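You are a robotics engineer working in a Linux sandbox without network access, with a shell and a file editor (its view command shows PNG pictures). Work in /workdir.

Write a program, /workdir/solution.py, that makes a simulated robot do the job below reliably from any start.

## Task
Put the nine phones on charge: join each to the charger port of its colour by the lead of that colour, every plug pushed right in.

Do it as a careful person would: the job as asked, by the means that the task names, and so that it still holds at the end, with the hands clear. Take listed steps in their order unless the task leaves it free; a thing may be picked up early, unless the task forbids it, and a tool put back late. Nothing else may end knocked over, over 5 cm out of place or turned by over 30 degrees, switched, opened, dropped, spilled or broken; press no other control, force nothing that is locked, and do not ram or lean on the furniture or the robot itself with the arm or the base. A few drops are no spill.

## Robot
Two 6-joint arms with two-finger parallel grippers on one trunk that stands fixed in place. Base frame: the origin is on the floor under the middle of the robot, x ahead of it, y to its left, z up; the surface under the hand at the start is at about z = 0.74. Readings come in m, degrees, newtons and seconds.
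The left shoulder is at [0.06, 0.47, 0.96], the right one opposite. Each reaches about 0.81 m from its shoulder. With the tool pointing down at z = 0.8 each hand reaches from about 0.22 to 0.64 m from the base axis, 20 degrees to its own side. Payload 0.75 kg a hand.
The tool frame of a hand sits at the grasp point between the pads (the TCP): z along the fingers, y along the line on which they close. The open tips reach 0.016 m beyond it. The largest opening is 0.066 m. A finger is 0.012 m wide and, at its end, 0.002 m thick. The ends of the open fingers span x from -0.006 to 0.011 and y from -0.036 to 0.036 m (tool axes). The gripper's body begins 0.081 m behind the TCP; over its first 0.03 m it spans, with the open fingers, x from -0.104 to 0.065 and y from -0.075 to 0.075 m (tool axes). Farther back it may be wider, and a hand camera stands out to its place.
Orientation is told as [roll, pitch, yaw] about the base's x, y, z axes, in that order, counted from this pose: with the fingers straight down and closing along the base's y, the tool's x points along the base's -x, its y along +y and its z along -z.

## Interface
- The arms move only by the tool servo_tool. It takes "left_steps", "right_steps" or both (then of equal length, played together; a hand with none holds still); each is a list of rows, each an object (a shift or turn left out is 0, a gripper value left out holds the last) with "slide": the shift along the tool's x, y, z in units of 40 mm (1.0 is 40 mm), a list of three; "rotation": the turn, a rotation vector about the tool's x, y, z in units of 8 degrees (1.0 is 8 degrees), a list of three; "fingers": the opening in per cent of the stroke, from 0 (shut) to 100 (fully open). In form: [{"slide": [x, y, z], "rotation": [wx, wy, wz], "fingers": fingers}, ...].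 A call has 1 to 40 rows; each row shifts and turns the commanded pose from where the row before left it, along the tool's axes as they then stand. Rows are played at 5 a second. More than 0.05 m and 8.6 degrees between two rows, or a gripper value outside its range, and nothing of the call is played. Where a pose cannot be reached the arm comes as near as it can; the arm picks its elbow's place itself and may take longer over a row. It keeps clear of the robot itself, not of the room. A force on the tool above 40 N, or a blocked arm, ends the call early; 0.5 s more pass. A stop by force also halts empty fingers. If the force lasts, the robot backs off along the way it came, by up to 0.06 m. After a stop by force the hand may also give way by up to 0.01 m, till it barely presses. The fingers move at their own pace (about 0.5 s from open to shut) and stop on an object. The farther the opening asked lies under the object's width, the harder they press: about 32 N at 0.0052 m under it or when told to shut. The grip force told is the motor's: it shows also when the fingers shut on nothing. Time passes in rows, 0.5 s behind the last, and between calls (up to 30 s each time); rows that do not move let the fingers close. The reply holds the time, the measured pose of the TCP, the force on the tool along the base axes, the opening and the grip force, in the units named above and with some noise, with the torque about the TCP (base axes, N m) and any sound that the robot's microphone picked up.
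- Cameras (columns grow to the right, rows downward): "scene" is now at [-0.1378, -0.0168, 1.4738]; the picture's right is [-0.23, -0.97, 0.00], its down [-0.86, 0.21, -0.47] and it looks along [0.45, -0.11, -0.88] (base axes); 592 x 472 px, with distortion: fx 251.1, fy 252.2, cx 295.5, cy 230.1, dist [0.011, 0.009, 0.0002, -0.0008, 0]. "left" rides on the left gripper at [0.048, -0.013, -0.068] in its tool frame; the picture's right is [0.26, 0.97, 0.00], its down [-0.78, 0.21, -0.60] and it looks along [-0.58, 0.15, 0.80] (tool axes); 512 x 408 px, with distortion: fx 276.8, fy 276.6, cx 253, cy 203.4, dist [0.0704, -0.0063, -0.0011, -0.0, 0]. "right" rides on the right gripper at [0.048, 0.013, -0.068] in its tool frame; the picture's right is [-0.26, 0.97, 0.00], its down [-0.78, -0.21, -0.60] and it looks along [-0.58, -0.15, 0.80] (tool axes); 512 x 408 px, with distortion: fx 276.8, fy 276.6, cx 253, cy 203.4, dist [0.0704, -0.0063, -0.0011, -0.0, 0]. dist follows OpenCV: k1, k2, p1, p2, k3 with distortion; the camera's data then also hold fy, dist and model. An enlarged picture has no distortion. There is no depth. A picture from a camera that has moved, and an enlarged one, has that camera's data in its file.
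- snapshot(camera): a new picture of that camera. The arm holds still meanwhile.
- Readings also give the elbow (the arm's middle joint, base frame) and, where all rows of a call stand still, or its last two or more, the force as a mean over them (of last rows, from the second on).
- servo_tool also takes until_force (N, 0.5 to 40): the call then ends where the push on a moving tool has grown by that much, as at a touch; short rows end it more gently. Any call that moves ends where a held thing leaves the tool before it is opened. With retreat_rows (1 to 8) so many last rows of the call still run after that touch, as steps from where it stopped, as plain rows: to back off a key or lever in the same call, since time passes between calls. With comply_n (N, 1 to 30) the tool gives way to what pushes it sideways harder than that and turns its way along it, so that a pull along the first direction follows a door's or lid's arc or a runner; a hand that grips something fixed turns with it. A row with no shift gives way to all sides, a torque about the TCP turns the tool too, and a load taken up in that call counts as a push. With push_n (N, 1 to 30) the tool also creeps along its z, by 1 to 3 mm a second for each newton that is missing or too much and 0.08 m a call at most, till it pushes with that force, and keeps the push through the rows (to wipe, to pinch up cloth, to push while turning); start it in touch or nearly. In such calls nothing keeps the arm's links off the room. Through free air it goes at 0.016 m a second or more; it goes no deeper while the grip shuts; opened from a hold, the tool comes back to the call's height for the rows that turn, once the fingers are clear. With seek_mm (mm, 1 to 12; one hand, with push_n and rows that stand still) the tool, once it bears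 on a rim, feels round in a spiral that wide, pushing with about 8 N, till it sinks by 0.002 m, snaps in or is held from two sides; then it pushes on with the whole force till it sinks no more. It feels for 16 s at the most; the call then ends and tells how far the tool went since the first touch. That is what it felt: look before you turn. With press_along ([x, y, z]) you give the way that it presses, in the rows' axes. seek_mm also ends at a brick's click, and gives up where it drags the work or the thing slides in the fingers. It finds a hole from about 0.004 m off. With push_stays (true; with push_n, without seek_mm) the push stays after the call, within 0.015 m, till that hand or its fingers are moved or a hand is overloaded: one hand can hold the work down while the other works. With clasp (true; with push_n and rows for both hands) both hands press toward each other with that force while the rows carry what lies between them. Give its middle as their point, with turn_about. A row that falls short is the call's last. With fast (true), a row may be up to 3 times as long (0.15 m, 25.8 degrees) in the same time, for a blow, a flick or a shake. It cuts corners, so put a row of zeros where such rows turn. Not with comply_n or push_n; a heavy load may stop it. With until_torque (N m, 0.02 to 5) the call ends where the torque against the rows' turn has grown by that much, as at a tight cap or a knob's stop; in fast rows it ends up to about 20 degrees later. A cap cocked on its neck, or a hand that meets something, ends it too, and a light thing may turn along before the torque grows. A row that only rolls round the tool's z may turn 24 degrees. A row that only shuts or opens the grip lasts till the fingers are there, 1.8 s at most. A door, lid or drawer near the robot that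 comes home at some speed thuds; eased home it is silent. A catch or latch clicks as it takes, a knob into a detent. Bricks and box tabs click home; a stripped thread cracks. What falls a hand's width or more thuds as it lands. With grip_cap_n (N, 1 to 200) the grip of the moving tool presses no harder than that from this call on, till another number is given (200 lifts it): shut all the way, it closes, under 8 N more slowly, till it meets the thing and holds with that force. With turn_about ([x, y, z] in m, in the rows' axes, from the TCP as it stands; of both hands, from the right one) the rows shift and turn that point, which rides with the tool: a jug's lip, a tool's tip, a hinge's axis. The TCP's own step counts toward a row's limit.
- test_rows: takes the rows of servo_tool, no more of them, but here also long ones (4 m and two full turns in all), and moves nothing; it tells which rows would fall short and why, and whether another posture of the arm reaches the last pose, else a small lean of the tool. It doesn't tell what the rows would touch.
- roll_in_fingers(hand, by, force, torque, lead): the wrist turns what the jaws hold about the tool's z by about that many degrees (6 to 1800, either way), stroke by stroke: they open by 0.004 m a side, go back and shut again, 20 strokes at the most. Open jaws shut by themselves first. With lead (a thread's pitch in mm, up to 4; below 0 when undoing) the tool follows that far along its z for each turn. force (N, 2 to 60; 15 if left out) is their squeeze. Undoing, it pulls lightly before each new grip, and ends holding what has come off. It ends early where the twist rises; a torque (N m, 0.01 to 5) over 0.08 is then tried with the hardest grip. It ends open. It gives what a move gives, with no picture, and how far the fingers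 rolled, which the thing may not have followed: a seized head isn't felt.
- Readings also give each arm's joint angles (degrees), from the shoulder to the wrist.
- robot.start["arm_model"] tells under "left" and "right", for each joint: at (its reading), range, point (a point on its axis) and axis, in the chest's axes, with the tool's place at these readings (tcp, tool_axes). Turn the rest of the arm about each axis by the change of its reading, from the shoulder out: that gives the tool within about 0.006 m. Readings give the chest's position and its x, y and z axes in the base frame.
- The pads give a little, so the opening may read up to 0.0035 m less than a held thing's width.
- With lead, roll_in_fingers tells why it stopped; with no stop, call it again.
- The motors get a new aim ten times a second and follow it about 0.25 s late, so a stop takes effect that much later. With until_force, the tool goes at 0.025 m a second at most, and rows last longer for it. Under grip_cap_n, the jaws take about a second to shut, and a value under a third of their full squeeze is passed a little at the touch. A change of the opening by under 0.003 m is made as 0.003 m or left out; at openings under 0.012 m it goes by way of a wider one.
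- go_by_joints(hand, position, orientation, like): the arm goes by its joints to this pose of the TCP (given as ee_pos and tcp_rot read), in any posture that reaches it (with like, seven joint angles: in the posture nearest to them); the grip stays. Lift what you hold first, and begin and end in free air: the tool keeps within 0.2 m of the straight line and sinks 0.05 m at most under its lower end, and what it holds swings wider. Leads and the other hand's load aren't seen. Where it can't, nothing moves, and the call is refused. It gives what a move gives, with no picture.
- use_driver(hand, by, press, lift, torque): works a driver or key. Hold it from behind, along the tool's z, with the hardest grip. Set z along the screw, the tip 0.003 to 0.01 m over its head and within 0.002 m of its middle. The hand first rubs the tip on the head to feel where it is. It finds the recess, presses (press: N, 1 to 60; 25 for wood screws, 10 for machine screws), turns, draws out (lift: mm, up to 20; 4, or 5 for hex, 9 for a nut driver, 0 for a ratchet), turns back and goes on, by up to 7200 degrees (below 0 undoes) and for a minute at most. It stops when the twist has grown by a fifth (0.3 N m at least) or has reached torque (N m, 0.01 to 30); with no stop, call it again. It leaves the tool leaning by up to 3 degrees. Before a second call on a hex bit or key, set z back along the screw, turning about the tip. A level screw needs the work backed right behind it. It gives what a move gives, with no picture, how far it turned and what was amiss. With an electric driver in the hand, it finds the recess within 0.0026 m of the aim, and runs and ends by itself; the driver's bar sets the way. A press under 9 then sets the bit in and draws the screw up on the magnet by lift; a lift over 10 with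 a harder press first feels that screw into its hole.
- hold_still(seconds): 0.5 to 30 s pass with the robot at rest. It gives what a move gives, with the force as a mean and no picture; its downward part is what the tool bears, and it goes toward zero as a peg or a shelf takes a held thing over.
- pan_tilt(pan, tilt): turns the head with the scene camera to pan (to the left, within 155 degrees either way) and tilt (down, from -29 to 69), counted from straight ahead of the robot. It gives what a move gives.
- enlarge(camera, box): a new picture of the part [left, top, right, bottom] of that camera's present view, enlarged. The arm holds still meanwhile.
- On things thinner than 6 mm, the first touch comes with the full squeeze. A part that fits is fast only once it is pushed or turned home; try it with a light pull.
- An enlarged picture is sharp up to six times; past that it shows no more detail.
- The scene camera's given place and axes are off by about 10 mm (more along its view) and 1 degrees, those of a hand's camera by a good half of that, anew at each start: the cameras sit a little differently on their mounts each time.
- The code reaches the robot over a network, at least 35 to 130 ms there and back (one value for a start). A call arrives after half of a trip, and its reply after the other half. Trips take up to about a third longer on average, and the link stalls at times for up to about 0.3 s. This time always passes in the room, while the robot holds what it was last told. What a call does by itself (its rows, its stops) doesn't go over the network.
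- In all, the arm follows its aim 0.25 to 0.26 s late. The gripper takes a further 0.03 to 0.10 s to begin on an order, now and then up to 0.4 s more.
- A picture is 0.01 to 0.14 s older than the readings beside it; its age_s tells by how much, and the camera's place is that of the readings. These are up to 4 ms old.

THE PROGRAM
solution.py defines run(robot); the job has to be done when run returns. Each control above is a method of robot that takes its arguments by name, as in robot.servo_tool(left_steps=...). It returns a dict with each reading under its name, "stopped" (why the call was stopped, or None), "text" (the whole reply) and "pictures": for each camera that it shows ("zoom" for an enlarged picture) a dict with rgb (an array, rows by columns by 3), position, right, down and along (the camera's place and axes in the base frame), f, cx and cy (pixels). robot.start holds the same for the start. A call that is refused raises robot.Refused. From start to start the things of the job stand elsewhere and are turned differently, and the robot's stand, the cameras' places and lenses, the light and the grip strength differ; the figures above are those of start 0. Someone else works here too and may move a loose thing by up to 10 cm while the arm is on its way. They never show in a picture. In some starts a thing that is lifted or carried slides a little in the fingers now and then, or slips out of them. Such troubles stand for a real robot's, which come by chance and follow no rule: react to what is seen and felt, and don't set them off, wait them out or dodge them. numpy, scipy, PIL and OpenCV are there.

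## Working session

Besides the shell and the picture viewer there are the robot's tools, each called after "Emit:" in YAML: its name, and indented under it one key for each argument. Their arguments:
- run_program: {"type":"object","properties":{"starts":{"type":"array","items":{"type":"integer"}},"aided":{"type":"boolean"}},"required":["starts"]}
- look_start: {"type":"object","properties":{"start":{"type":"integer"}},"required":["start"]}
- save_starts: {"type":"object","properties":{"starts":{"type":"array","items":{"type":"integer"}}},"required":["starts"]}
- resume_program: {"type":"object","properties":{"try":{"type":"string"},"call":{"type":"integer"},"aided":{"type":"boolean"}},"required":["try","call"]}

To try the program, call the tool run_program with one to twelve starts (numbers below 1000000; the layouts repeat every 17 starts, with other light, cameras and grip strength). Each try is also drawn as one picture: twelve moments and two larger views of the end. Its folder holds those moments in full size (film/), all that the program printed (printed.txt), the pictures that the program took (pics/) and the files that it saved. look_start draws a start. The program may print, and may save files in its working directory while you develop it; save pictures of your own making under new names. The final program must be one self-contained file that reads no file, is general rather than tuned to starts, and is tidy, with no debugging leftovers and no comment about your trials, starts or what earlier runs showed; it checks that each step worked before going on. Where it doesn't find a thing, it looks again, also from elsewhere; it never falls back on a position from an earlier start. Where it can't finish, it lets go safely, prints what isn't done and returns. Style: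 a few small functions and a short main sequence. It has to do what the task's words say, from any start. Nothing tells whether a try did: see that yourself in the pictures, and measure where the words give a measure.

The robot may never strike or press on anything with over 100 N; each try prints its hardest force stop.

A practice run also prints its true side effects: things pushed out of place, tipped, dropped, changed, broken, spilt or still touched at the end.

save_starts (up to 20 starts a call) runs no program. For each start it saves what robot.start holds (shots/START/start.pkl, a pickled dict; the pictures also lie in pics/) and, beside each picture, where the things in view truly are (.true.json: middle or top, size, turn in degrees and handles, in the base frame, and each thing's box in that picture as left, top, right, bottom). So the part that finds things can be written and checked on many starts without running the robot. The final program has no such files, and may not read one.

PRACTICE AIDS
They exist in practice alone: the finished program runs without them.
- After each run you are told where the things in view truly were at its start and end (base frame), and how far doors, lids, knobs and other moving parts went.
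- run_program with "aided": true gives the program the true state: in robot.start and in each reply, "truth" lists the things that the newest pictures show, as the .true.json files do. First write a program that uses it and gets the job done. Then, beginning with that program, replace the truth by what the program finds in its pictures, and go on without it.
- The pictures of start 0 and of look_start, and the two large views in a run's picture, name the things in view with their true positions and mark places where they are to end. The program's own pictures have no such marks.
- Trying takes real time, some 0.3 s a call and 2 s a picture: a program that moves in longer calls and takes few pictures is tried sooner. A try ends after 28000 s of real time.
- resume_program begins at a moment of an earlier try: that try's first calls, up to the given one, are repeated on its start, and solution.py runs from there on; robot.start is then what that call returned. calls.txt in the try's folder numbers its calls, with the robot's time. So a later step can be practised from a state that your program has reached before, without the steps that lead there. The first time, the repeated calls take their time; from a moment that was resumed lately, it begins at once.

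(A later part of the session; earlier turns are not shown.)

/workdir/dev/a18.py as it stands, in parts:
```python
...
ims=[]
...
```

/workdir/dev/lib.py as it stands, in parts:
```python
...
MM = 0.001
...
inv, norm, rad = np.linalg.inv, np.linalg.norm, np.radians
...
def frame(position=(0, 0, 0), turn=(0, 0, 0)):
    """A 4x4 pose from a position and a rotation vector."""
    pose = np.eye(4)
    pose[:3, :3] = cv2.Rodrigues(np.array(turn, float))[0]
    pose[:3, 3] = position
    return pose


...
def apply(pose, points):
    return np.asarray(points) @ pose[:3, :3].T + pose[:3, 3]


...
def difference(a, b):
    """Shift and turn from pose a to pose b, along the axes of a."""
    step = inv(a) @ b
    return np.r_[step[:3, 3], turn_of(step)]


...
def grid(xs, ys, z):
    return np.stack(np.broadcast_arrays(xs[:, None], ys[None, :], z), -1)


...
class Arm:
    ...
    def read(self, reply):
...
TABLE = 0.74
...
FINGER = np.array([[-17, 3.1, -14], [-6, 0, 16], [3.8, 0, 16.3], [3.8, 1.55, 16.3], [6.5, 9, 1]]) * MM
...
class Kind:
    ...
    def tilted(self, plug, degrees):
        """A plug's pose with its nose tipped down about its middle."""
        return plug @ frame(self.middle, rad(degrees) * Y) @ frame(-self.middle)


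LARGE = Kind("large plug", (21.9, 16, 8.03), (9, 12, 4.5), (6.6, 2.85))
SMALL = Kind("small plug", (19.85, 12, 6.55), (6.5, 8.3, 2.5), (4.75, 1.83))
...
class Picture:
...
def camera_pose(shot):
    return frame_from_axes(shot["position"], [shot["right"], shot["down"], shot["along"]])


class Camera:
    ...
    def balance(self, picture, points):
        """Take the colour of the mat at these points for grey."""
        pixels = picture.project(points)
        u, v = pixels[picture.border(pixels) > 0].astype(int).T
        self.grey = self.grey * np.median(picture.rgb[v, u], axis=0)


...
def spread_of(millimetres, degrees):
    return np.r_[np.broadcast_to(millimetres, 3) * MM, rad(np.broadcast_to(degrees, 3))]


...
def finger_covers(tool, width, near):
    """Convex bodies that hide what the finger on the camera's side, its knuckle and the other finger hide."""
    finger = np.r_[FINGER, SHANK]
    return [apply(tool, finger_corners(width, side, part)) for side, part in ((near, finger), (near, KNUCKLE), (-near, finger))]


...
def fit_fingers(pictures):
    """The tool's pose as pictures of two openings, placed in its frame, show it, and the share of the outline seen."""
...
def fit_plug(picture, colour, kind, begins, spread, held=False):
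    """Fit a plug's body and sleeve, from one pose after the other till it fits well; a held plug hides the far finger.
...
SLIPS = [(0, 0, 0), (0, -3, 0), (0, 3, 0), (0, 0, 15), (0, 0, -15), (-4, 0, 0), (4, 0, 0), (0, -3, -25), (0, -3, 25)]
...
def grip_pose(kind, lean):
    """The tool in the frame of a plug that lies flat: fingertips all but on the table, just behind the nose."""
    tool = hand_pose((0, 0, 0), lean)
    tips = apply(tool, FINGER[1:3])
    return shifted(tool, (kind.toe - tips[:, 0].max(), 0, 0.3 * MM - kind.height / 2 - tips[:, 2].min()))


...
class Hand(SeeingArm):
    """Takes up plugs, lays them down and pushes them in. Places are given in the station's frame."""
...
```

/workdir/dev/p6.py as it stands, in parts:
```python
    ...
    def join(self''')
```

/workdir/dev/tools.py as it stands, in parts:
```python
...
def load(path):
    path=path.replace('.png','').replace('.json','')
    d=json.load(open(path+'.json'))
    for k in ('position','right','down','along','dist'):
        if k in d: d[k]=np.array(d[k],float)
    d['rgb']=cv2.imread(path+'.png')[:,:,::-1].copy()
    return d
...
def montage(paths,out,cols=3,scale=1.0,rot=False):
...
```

View /workdir/tmp/b.png

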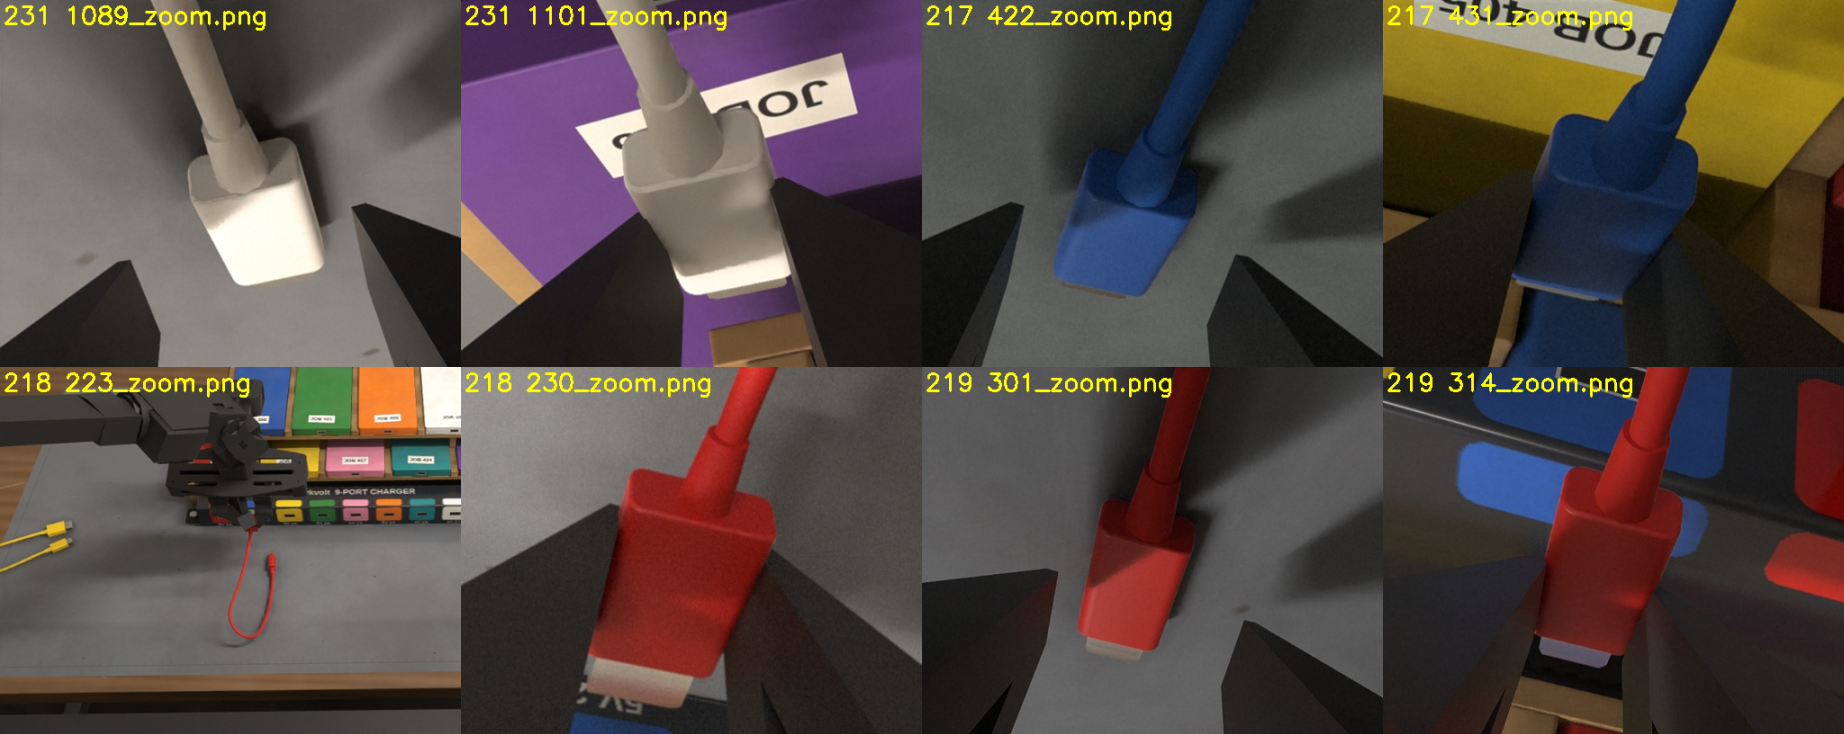

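View /workdir/tmp/end.png

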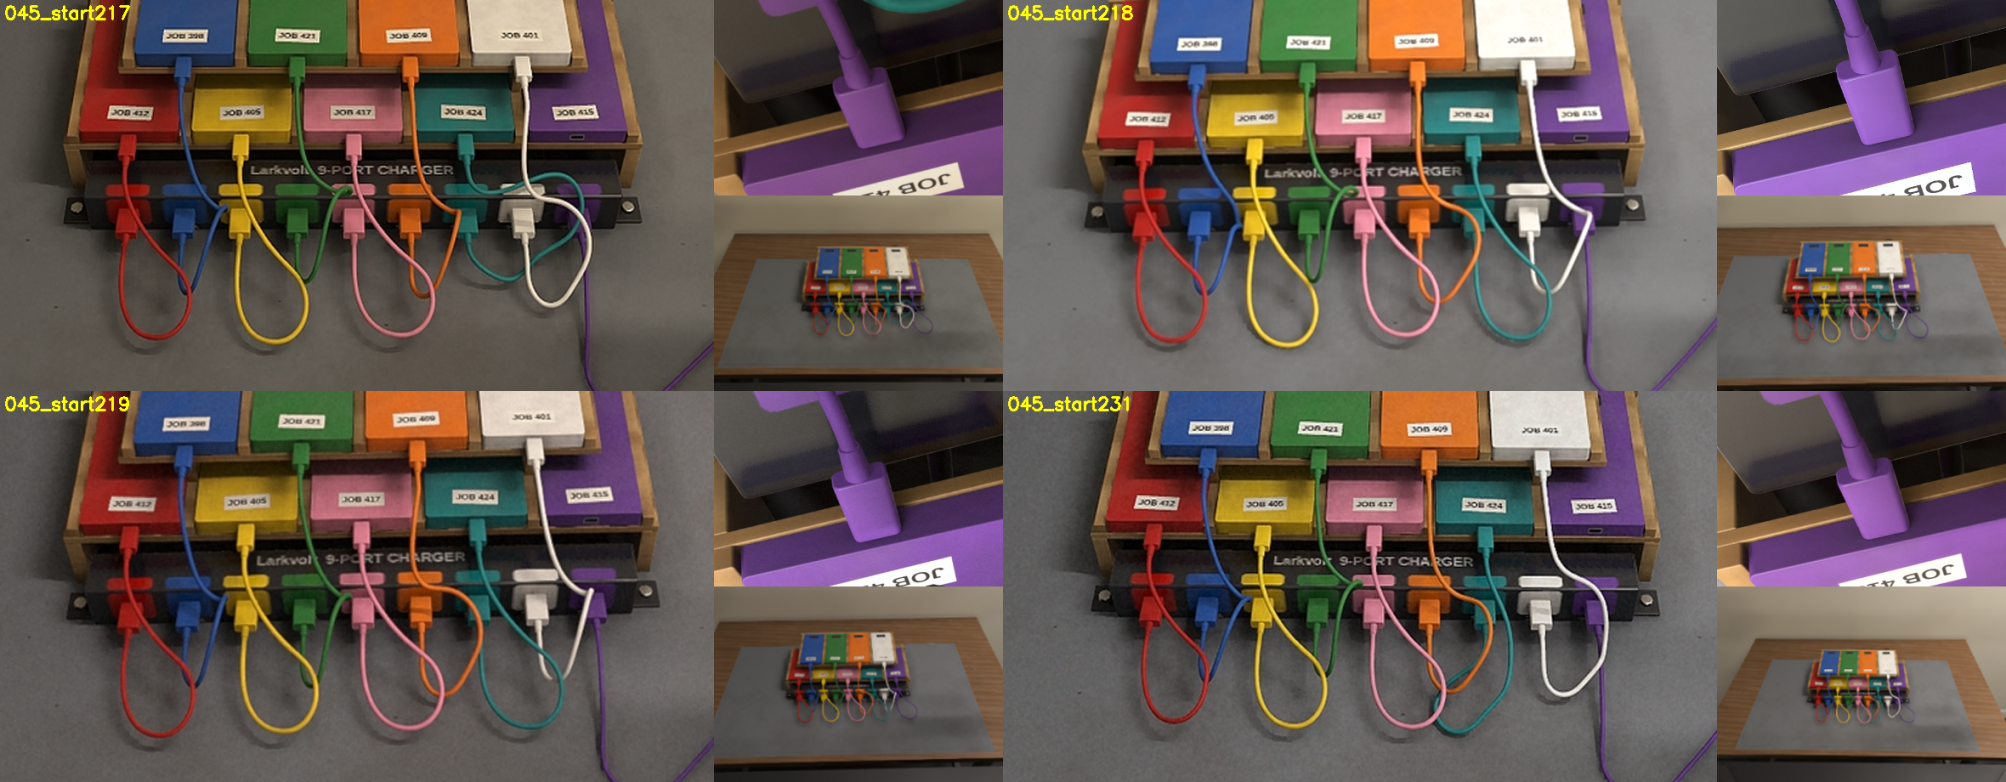

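View /workdir/tmp/end044.png

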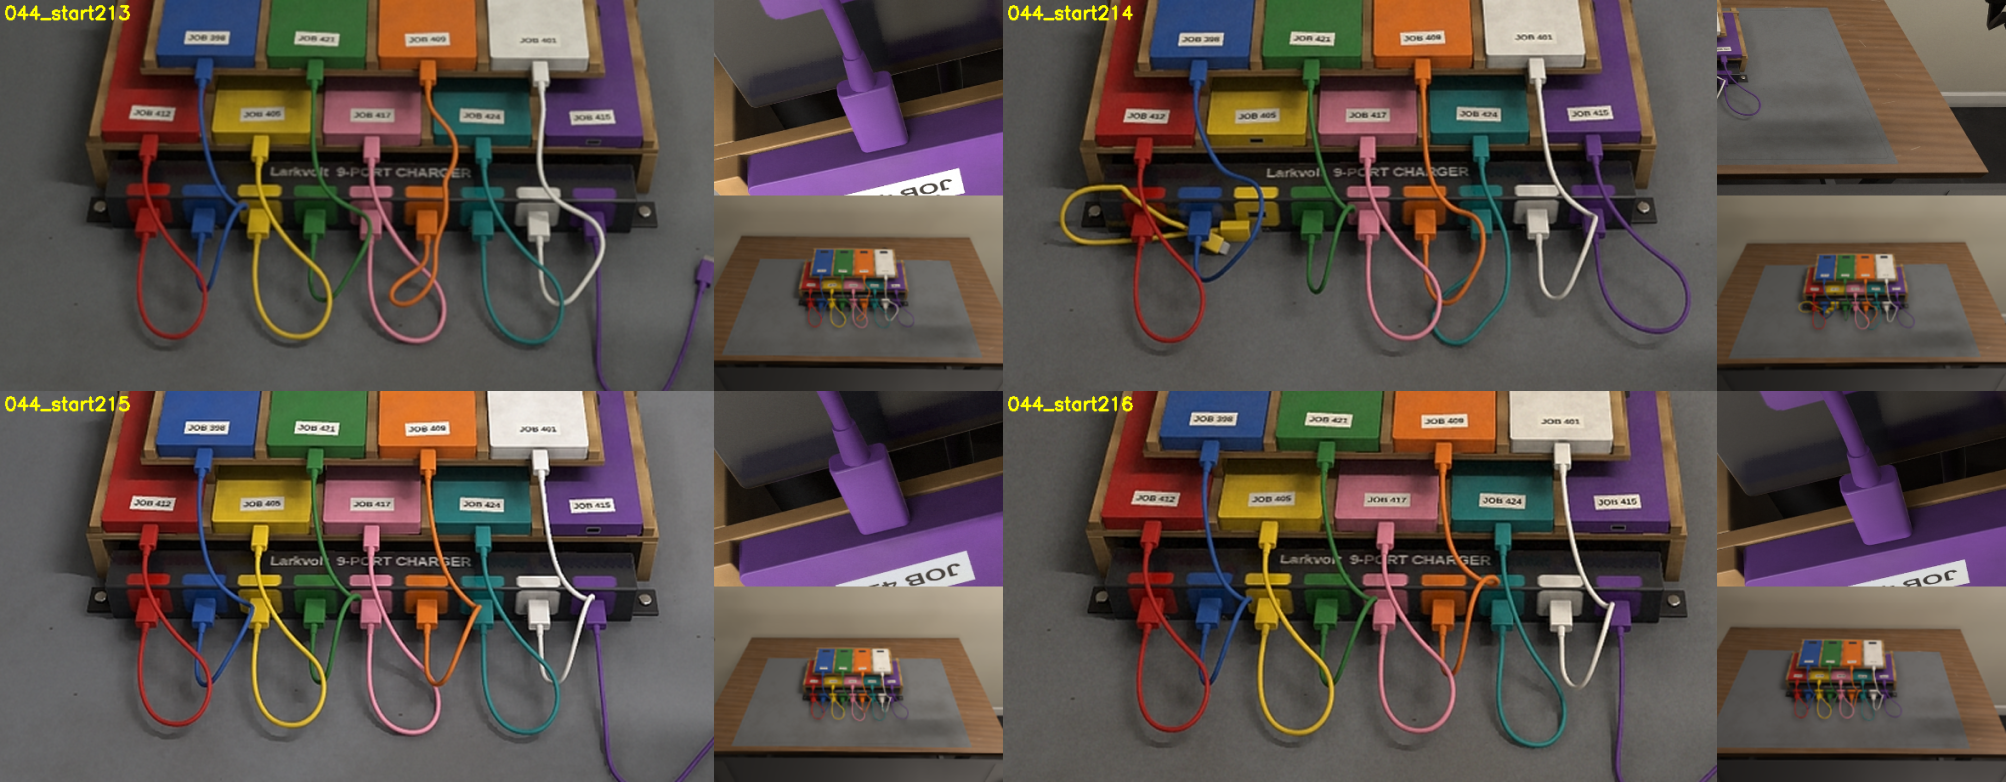

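```bash
cd /workdir/dev; cat > a60.py <<'E'
"""refit held pictures of a final-build run"""
import sys, glob, os, json, pickle, cv2, numpy as np
import lib; from lib import *
from tools import load
np.set_printoptions(precision=2,suppress=True,linewidth=200)
class R: Refused=KeyError; start=pickle.load(open('/workdir/shots/0/start.pkl','rb'))
def hand_of(d,side):
    H=Hand(R,side); t=''.join(l.split()[3][0] for l in open(d+'/calls.txt'))
    js=sorted(glob.glob(d+'/pics/*_zoom.png'),key=lambda f:int(os.path.basename(f).split('_')[0]))
    near=[f for f in js[:45] if json.load(open(f[:-3]+'json'))['position'][2]<1.3 and json.load(open(f[:-3]+'json'))['position'][1]*H.sign>.38]
    s=load(near[0]); c=H.camera; mat=grid(np.arange(0.37,0.67,0.01),H.sign*np.arange(0.29,0.45,0.01),TABLE); c.balance(Picture(s,camera_pose(s),c.grey),mat)
    pics=[]
    for f,w in zip(near[1:3],(.042,.028)):
        p=Picture(load(f),H.seat,c.grey); p.width=w; pics.append(p)
    seen,share=fit_fingers(pics); H.seat=inv(seen)@H.seat; return H
for run,n,side,colour,kind,leans in ((231,1101,'right',7,SMALL,(30,35)),(217,431,'left',1,SMALL,(30,35)),(218,230,'left',0,LARGE,(10,20)),(219,314,'left',0,SMALL,(10,20))):
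    d=f'/workdir/runs/045_start{run}'; H=hand_of(d,side)
    p=Picture(load(f'{d}/pics/{n}_zoom'),H.seat,H.camera.grey); p.fingers=finger_covers(np.eye(4),kind.width-.0012,-H.sign)
    for lean in leans:
        held=inv(grip_pose(kind,lean)); begins=[kind.tilted(held@frame((x*MM,0,z*MM)),t) for x,z,t in SLIPS]
        plug,share=fit_plug(p,colour,kind,begins,spread_of((4,.5,4),(1,10,1)),held=True); g=inv(plug); toe,heel=apply(g,FINGER[1:3])
        print(run,lean,'share %.2f'%share,difference(held,plug)*U,'toe %.1f heel %.1f lean %.1f'%(toe[0]*1e3,heel[2]*1e3,np.degrees(np.arcsin(g[0,2]))))
E
python a60.py
```

```text
231 30 share 0.69 [ 0.65 -0.17 -2.88  0.23 -4.61 -0.55] toe -4.7 heel 1.0 lean 25.4
231 35 share 0.64 [-0.29  0.11 -1.25  0.13 -7.75 -0.6 ] toe -3.6 heel -0.1 lean 27.3
217 30 share 0.92 [-3.77  0.02  0.19  0.17  0.61 -0.08] toe -0.7 heel -3.3 lean 30.6
217 35 share 0.92 [-3.65  0.01  0.98  0.2  -4.33 -0.06] toe -0.7 heel -3.3 lean 30.7
218 10 share 1.00 [ 1.02 -0.02  2.43 -0.09 -4.9  -0.26] toe -5.9 heel -4.8 lean 5.1
218 20 share 1.00 [  0.2   -0.02   4.96  -0.08 -14.79  -0.25] toe -5.8 heel -4.9 lean 5.2
219 10 share 0.92 [-5.84 -0.   -3.78  0.11 15.83 -0.13] toe 0.5 heel -1.5 lean 25.8
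219 20 share 0.87 [-5.13  0.03 -2.52  0.12  5.46 -0.12] toe 0.3 heel -1.3 lean 25.5
```

```bash
cd /workdir/dev; python - <<'E'
import re,glob,os,cv2,json
from tools import montage
t=open('/workdir/tmp/seq231.txt').read()
for m in re.finditer('g',t): print(m.start(),t[max(0,m.start()-22):m.start()]+'G'+t[m.end():m.end()+12])
E
```

```text
1 sGsgpseeeeeses
3 sgsGpseeeeeseses
222 eeeseeeseeeeeesesessssGshsgssseeeee
226 eeeseeeeeesesessssgshsGssseeeeeeses
244 gshsgssseeeeeesesessssGshshssssssee
296 sesesesessssssssssssssGsseseeeseese
332 ssshssesesesssssssssssGsssssssssgss
342 esssssssssssgsssssssssGsssssssssssg
354 gsssssssssgsssssssssssGsseseeeeeese
424 hsesesesesssssssssssssGsseseeeseese
463 shssesesesssssssssssssGsseseeeeeese
509 sesesesessssssssssssssGsseseeeseese
546 shssesesesssssssssssssGsseseeeeeese
618 sesesesessssssssssssssGsseseeeseese
658 hssesesessssssssssssssGsseseeeeeese
699 sshshsesesesesssssssssGssssssssssss
712 sssssssssgssssssssssssGsseseeeseese
754 hssesesessssssssssssssGsseseeeeeese
799 hsesesesesssssssssssssGsseseeeseese
840 ssesesesssssssssssssssGsseseeeeeese
889 esesesesssssssssssssssGsseseeeseese
928 shssesesesssssssssssssGsseseeeeeese
946 ssssgsseseeeeeesesesssGshsshsssssse
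969 shsshsssssseeesesessssGshshssssssee
1019 sesesesessssssssssssssGsseseeeseese
1038 sssgsseseeeseesessssssGshssesssssss
1064 sessssssseeeseesesssssGshssesesesss
1087 shssesesesssssssssssssGsseseeeeeese
1134 sesesesessssssssssssssGsseseeeseese
1173 shssesesesssssssssssssGsses
```

```bash
cd /workdir/dev; sed -n 218,232p ../runs/045_start231/calls.txt | tr '\n' ';'; python - <<'E'
import re,glob,os,cv2,json
from tools import montage
t=open('/workdir/tmp/seq231.txt').read(); d='/workdir/runs/045_start231'
js=sorted(glob.glob(d+'/pics/*_zoom.png'),key=lambda f:int(os.path.basename(f).split('_')[0]))
idx=[i for i,c in enumerate(t) if c=='e']; ims=[]
k=sum(i<222 for i in idx)
for f in (js[k-5],js[k-2],js[k-1],js[k+3],js[k+4],js[k+6],js[k+7],js[k+8]):
    im=cv2.resize(cv2.imread(f),(512,408)); cv2.putText(im,os.path.basename(f),(3,26),0,.9,(0,255,255),2); ims.append(im)
montage(ims,'/workdir/tmp/b.png',4,.8)
E
```

```text
218 265.2 s enlarge;219 266.0 s servo_tool;220 266.7 s servo_tool;221 267.5 s servo_tool;222 268.2 s servo_tool;223 269.0 s go_by_joints;224 270.4 s servo_tool;225 271.4 s hold_still;226 274.0 s servo_tool;227 274.8 s go_by_joints;228 276.2 s servo_tool;229 277.5 s servo_tool;230 283.1 s servo_tool;231 283.2 s enlarge;232 283.2 s enlarge;
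```

View /workdir/tmp/b.png

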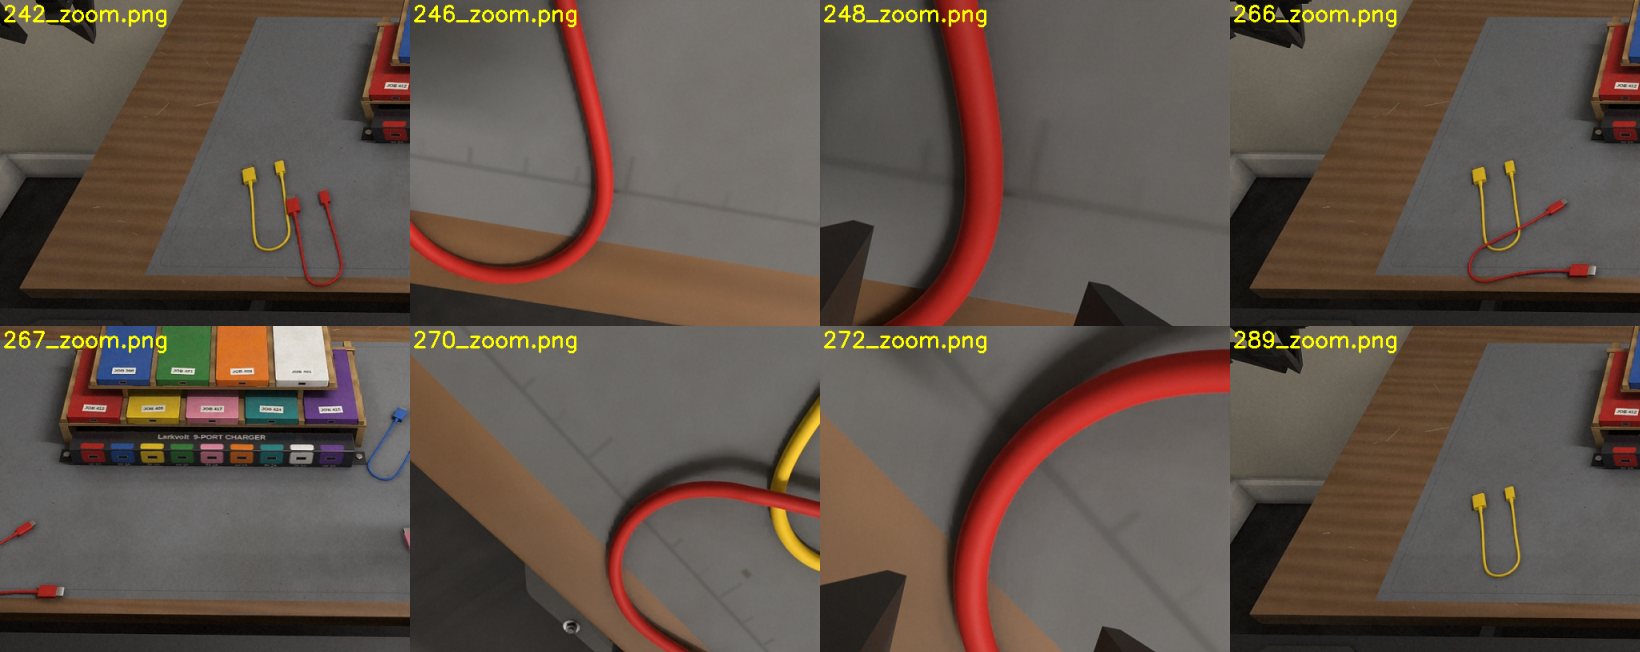

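Emit:
run_program:
  starts: [220,221,222,223]

```text
start 220: the program ran to its end; ended at 1700 s after 1528 calls; force stops 0; side effects: none; picture: runs/046_start220/film.png
truly, at the start (base frame, m): red charging lead middle [0.235, 0.187, 0.742]; red large plug middle [0.316, 0.187, 0.744], turned -105.0 degrees; red small plug middle [0.304, 0.147, 0.743], turned -105.0 degrees; blue charging lead middle [0.378, -0.44, 0.742]; blue large plug middle [0.455, -0.414, 0.744], turned -86.0 degrees; blue small plug middle [0.456, -0.456, 0.743], turned -86.0 degrees; yellow charging lead middle [0.268, 0.329, 0.742]; yellow large plug middle [0.347, 0.309, 0.744], turned -119.0 degrees; yellow small plug middle [0.325, 0.274, 0.743], turned -119.0 degrees; green charging lead middle [0.447, -0.511, 0.742]; green large plug middle [0.519, -0.473, 0.744], turned -77.0 degrees; green small plug middle [0.526, -0.515, 0.743], turned -77.0 degrees; pink charging lead middle [0.315, -0.414, 0.743]; pink large plug middle [0.394, -0.388, 0.744], turned -85.0 degrees; pink small plug middle [0.391, -0.432, 0.744], turned -86.0 degrees; orange charging lead middle [0.58, 0.164, 0.742]
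truly, at the end (base frame, m): red charging lead middle [0.371, 0.031, 0.772]; red large plug middle [0.42, 0.052, 0.762], turned -90.0 degrees; red small plug middle [0.46, 0.052, 0.797], turned -90.0 degrees; blue charging lead middle [0.401, -0.004, 0.79]; blue large plug middle [0.419, 0.009, 0.762], turned -90.0 degrees; blue small plug middle [0.5, 0.009, 0.835], turned -90.0 degrees; yellow charging lead middle [0.373, -0.054, 0.766]; yellow large plug middle [0.42, -0.034, 0.762], turned -90.0 degrees; yellow small plug middle [0.46, -0.034, 0.797], turned -90.0 degrees; green charging lead middle [0.401, -0.092, 0.792]; green large plug middle [0.42, -0.077, 0.762], turned -90.0 degrees; green small plug middle [0.5, -0.077, 0.834], turned -90.0 degrees; pink charging lead middle [0.371, -0.14, 0.773]; pink large plug middle [0.42, -0.12, 0.762], turned -90.0 degrees; pink small plug middle [0.46, -0.12, 0.797], turned -90.0 degrees; orange charging lead middle [0.402, -0.177, 0.788]
Trouble: the fingers did not shut on the white cable alone.
Trouble: the right arm was stopped.
Trouble: the white large plug is not where it was.
Trouble: the white large plug is not where it was.
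Trouble: the white large plug is not where it was.
Trouble: the white cable is not where it was.
Trouble: the white large plug is not where it was.
Trouble: the white cable is not where it was.
Trouble: the white large plug is not where it was.
Trouble: the white cable is not where it was.
Trouble: the white large plug is not where it was.
Trouble: the white cable is not where it was.
Trouble: the white large plug is not where it was.
Trouble: the white cable is not where it was.
Trouble: the white large plug is not where it was.
Trouble: the white cable is not where it was.
Trouble: the white large plug is not where it was.
Trouble: the white cable is not where it was.
Trouble: the white large plug is not where it was.
Trouble: the white cable is not where it was.
Trouble: the white large plug is not where it was.
Trouble: the white cable is not where it was.
Trouble: the white large plug is not where it was.
Trouble: the white large plug is not where it was.
Trouble: the white cable is not where it was.
Trouble: the white large plug is not where it was.
Trouble: the white cable is not where it was.
Trouble: the white large plug is not where it was.
Trouble: the white cable is not where it was.
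Trouble: the white large plug is not where it was.
Trouble: the white cable is not where it was.
Trouble: the white large plug is not where it was.
Trouble: the white cable is not where it was.
Trouble: the fingers did not shut on the white large plug alone.
Trouble: the white cable is not where it was.
Not done: the white large plug is not in its port.
Not done: the white small plug is not in its port.

start 221: the program ran to its end; ended at 1072 s after 1021 calls; force stops 2, the hardest at 40 N; side effects: none; picture: runs/046_start221/film.png
truly, at the start (base frame, m): red charging lead middle [0.26, 0.075, 0.742]; red large plug middle [0.326, 0.123, 0.744], turned -69.0 degrees; red small plug middle [0.34, 0.083, 0.743], turned -69.0 degrees; blue charging lead middle [0.572, -0.361, 0.742]; blue large plug middle [0.65, -0.335, 0.744], turned -86.0 degrees; blue small plug middle [0.651, -0.377, 0.743], turned -86.0 degrees; yellow charging lead middle [0.312, 0.298, 0.742]; yellow large plug middle [0.392, 0.316, 0.744], turned -93.0 degrees; yellow small plug middle [0.388, 0.274, 0.743], turned -92.0 degrees; green charging lead middle [0.425, -0.475, 0.742]; green large plug middle [0.497, -0.435, 0.744], turned -76.0 degrees; green small plug middle [0.505, -0.476, 0.743], turned -76.0 degrees; pink charging lead middle [0.272, -0.255, 0.742]; pink large plug middle [0.347, -0.224, 0.744], turned -82.0 degrees; pink small plug middle [0.351, -0.266, 0.743], turned -82.0 degrees; orange charging lead middle [0.615, 0.234, 0.742]
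truly, at the end (base frame, m): red charging lead middle [0.42, 0.083, 0.774]; red large plug middle [0.47, 0.102, 0.762], turned -90.0 degrees; red small plug middle [0.51, 0.102, 0.797], turned -90.0 degrees; blue charging lead middle [0.455, 0.048, 0.795]; blue large plug middle [0.47, 0.059, 0.762], turned -90.0 degrees; blue small plug middle [0.55, 0.059, 0.835], turned -90.0 degrees; yellow charging lead middle [0.426, -0.005, 0.761]; yellow large plug middle [0.47, 0.016, 0.762], turned -90.0 degrees; yellow small plug middle [0.51, 0.016, 0.796], turned -90.0 degrees; green charging lead middle [0.454, -0.039, 0.794]; green large plug middle [0.47, -0.027, 0.762], turned -90.0 degrees; pink charging lead middle [0.421, -0.091, 0.77]; pink large plug middle [0.47, -0.07, 0.762], turned -90.0 degrees; orange charging lead middle [0.454, -0.128, 0.79]; orange large plug middle [0.47, -0.113, 0.762], turned -90.0 degrees; orange small plug middle [0.55, -0.113, 0.835], turned -90.0 degrees

start 222: the program ran to its end; ended at 1265 s after 1153 calls; force stops 0; side effects: none; picture: runs/046_start222/film.png
truly, at the start (base frame, m): red charging lead middle [0.256, 0.225, 0.742]; red large plug middle [0.336, 0.243, 0.744], turned -92.0 degrees; red small plug middle [0.332, 0.201, 0.743], turned -92.0 degrees; blue charging lead middle [0.425, -0.268, 0.742]; blue large plug middle [0.484, -0.236, 0.744], turned -74.0 degrees; blue small plug middle [0.493, -0.277, 0.743], turned -74.0 degrees; yellow charging lead middle [0.317, 0.405, 0.742]; yellow large plug middle [0.392, 0.438, 0.744], turned -81.0 degrees; yellow small plug middle [0.397, 0.396, 0.743], turned -81.0 degrees; green charging lead middle [0.449, -0.407, 0.742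]; green large plug middle [0.523, -0.372, 0.744], turned -79.0 degrees; green small plug middle [0.529, -0.414, 0.743], turned -79.0 degrees; pink charging lead middle [0.307, -0.14, 0.742]; pink large plug middle [0.385, -0.114, 0.744], turned -86.0 degrees; pink small plug middle [0.385, -0.156, 0.743], turned -86.0 degrees; orange charging lead middle [0.603, 0.286, 0.742]
truly, at the end (base frame, m): red charging lead middle [0.427, 0.179, 0.761]; red large plug middle [0.47, 0.202, 0.762], turned -90.0 degrees; red small plug middle [0.51, 0.201, 0.796], turned -90.0 degrees; blue charging lead middle [0.455, 0.157, 0.797]; blue large plug middle [0.47, 0.159, 0.762], turned -90.0 degrees; blue small plug middle [0.55, 0.16, 0.835], turned -91.0 degrees; yellow charging lead middle [0.42, 0.097, 0.77]; yellow large plug middle [0.469, 0.116, 0.762], turned -91.0 degrees; yellow small plug middle [0.51, 0.115, 0.797], turned -90.0 degrees; green charging lead middle [0.458, 0.06, 0.8]; green large plug middle [0.47, 0.073, 0.762], turned -90.0 degrees; green small plug middle [0.55, 0.073, 0.835], turned -90.0 degrees; pink charging lead middle [0.421, 0.01, 0.771]; pink large plug middle [0.47, 0.03, 0.762], turned -90.0 degrees; pink small plug middle [0.51, 0.03, 0.797], turned -90.0 degrees; orange charging lead middle [0.453, -0.024, 0.795]
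Trouble: a pose is out of the right arm's reach.
Trouble: the right arm was stopped.

start 223: the program ran to its end; ended at 1053 s after 1012 calls; force stops 0; side effects: none; picture: runs/046_start223/film.png
truly, at the start (base frame, m): red charging lead middle [0.239, 0.317, 0.742]; red large plug middle [0.319, 0.299, 0.744], turned -118.0 degrees; red small plug middle [0.297, 0.263, 0.743], turned -118.0 degrees; blue charging lead middle [0.498, -0.336, 0.742]; blue large plug middle [0.567, -0.292, 0.744], turned -72.0 degrees; blue small plug middle [0.577, -0.333, 0.743], turned -72.0 degrees; yellow charging lead middle [0.308, 0.342, 0.742]; yellow large plug middle [0.384, 0.359, 0.744], turned -84.0 degrees; yellow small plug middle [0.386, 0.317, 0.743], turned -84.0 degrees; green charging lead middle [0.482, -0.458, 0.742]; green large plug middle [0.556, -0.422, 0.744], turned -79.0 degrees; pink charging lead middle [0.236, -0.226, 0.742]; pink large plug middle [0.302, -0.179, 0.744], turned -69.0 degrees; pink small plug middle [0.315, -0.219, 0.743], turned -69.0 degrees; orange charging lead middle [0.409, 0.281, 0.742]; orange large plug middle [0.486, 0.308, 0.744], turned -86.0 degrees
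truly, at the end (base frame, m): red charging lead middle [0.372, 0.13, 0.772]; red large plug middle [0.42, 0.152, 0.762], turned -90.0 degrees; blue charging lead middle [0.406, 0.094, 0.792]; blue large plug middle [0.42, 0.109, 0.762], turned -90.0 degrees; yellow charging lead middle [0.367, 0.056, 0.773]; yellow large plug middle [0.42, 0.066, 0.762], turned -90.0 degrees; yellow small plug middle [0.46, 0.066, 0.797], turned -90.0 degrees; green charging lead middle [0.405, 0.008, 0.792]; green large plug middle [0.42, 0.023, 0.762], turned -90.0 degrees; green small plug middle [0.5, 0.023, 0.835], turned -90.0 degrees; pink charging lead middle [0.372, -0.042, 0.772]; pink large plug middle [0.42, -0.02, 0.762], turned -90.0 degrees; orange charging lead middle [0.406, -0.078, 0.791]; orange large plug middle [0.42, -0.063, 0.762], turned -90.0 degrees; orange small plug middle [0.5, -0.063, 0.835], turned -90.0 degrees; teal charging lead middle [0.375, -0.124, 0.761]
```

```bash
cd /workdir/dev; python - <<'E'
import re,glob,os,cv2,json
from tools import montage
d='/workdir/runs/046_start220'; L=[l.split() for l in open(d+'/calls.txt')]
t=''.join(l[3][0] for l in L)
js=sorted(glob.glob(d+'/pics/*_zoom.png'),key=lambda f:int(os.path.basename(f).split('_')[0]))
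idx=[i for i,c in enumerate(t) if c=='e']
for a in range(0,len(t),150): print(a,L[a][1],t[a:a+150])
E
```

```text
0 3.0 sgsgpseeeeeseseseeseeeseeeseseseseseseeseseseseeeeeeeeeseeesessssssshshsssssseeeseeesessssshshsssssseeeeeeeeeseeesesssssshshsssssseeeseeesessssshshsss
150 194.4 ssseeeeeeeeeseeesesssshshsssssseeeseeesesssshshsssssseeeeeeeeeseeesessssssshshsesesesessssssssssssssgsseseeeseesessssshssesesesssssssssssssgsseseeeeee
300 360.7 seeesessssshshsesesesessssssssssssssgsseseeeseesesssssshssesesesssssssssssgsseseeeeeeseeesesssshshsesesesessssssssssssssgsseseeeseesesssshssesesesssss
450 519.7 ssssssssgsseseeeeeeseeesesssshshsssssseeeeeeseeesesssshshsesesesessssssssssssssgsseseeeseesessshssesesesssssssssssssgsseseeeeeeseeesessssshshsssssseee
600 680.7 eeeseeesessshshsesesesesssssssssssgsssssssssgsseseeeseesesssshssesesesssssssssssgsssssssssgsssssssssgsssssssssssgsseseeeeeeseeesessssshshsesesesesssss
750 828.0 ssssssgssssssssssssgsseseeeseesessshssesesesssssssssssssgsseseeeeeeseeesessssssshshsesesesesssssssssssssgsseseeeseesessshssesesesssssssssssssgsseseeee
900 973.5 eesesessssgshsshsssssseeesesessssgshssseeeeeesesessssgshsshsssssseeesesessssgshshsssssseeesesessssgshshsssssseeesesessssgshsgssseeeeeeseeeeseeeeeeseee
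1050 1186.8 eseeeeeeseeeeeseeseeeeeeseseeeeeeseeeeseeeeeeseseeeeeeseeeeeseeeseeeeeeseseeeeeeseeeeseeeeeeseseeeeeeseeeeesseeeseeeeeeseseeeeeeseeeeseeeeeeseseeeeees
1200 1352.3 eeeeseeeeeeseseeeeeeseeeeseeeeeeseeesessssshshsssssseeeseeesessssshshsesesesessssssssssssgsseseeeseesesssshssesesesssssssssssgsseseeeeeeseseeeeeeseeee
1350 1507.2 seeeeeeseseeeeeeseeeeseeeeeeseeeeeseeseeeeeeseseeeeeeseeeeeseeseeeeeeseseeeeeeseeeeesseeseeeeeeseseeeeeeseeeeseeeeeeseseeeeeeseeeeseeeeeeseseeeeeeseee
1500 1667.7 eeseeesessssssshssseeeeeeses
```

View /workdir/runs/046_start220/film.png

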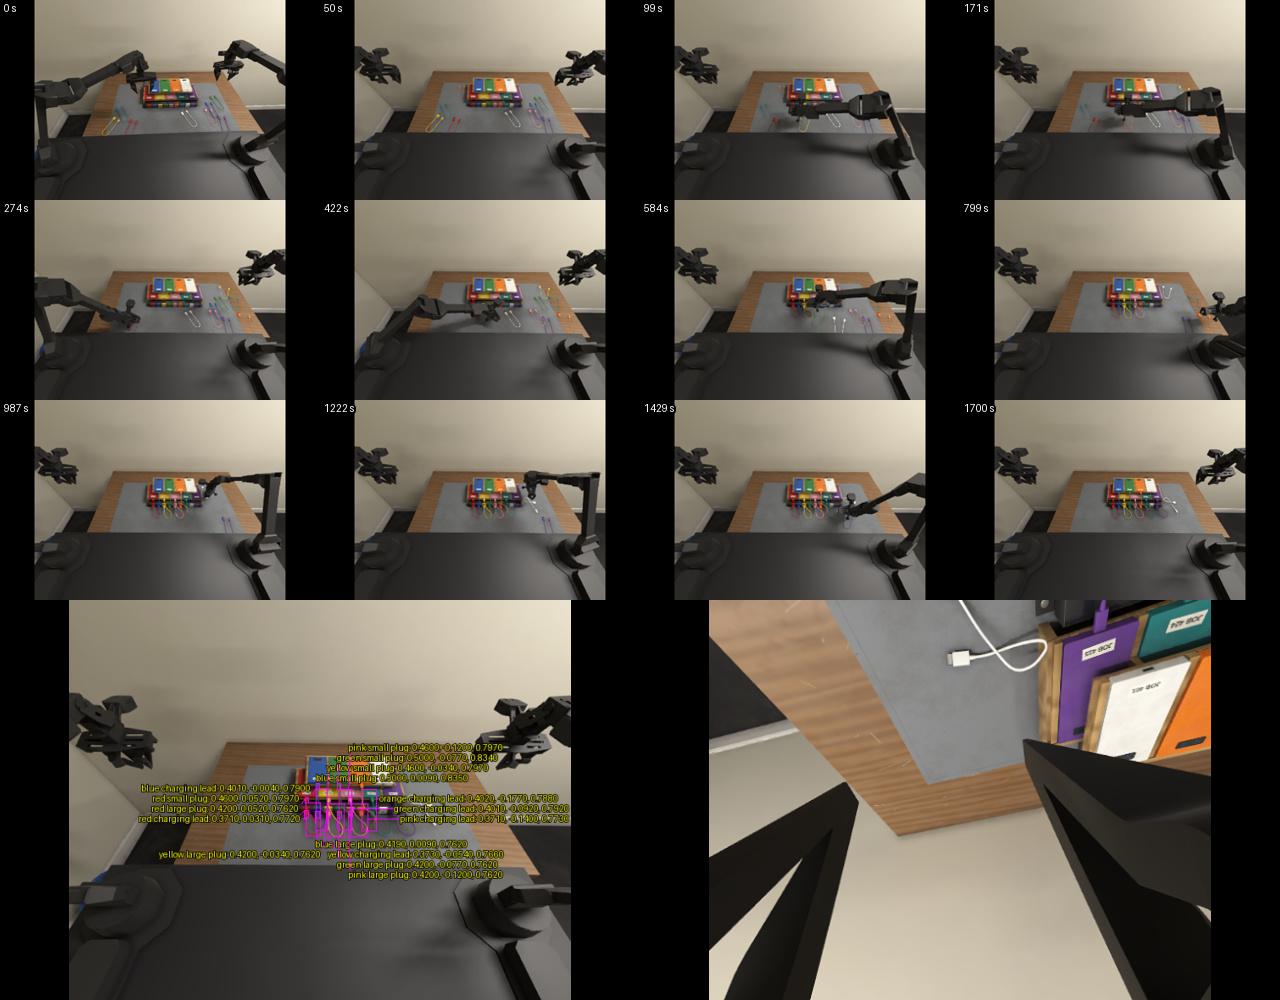

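```bash
cd /workdir/dev; python - <<'E'
import re,glob,os,cv2,json
from tools import montage
d='/workdir/runs/046_start220'; L=[l.split() for l in open(d+'/calls.txt')]
t=''.join(l[3][0] for l in L)
js=sorted(glob.glob(d+'/pics/*_zoom.png'),key=lambda f:int(os.path.basename(f).split('_')[0]))
idx=[i for i,c in enumerate(t) if c=='e']; ims=[]
P={i:f for i,f in zip(idx,js)}
sel=[]
for i in idx:
    if 895<i<1090:
        j=json.load(open(P[i][:-3]+'json')); head=j['position'][2]>1.3
        if head and t[i+1]=='e': continue
        sel.append((i,head))
print(sel)
keep=[i for i,h in sel if h and i<1050]+[i for i,h in sel if not h and 1030<i<1090]
for i in keep[:24]:
    im=cv2.resize(cv2.imread(P[i]),(512,408)); cv2.putText(im,f'{i} '+os.path.basename(P[i])[:-9],(3,26),0,.9,(0,255,255),2); ims.append(im)
montage(ims,'/workdir/tmp/b.png',6,.64)
E
```

```text
[(901, True), (903, False), (905, False), (924, True), (926, False), (928, False), (944, True), (946, False), (948, False), (967, True), (969, False), (971, False), (989, True), (991, False), (993, False), (1011, True), (1013, False), (1015, False), (1033, True), (1035, False), (1036, False), (1037, False), (1038, False), (1045, True), (1047, False), (1048, False), (1049, False), (1050, False), (1057, True), (1059, False), (1060, False), (1061, False), (1062, False), (1063, False), (1065, False), (1066, False), (1073, True), (1075, False), (1082, True), (1084, False), (1085, False), (1086, False), (1087, False)]
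```

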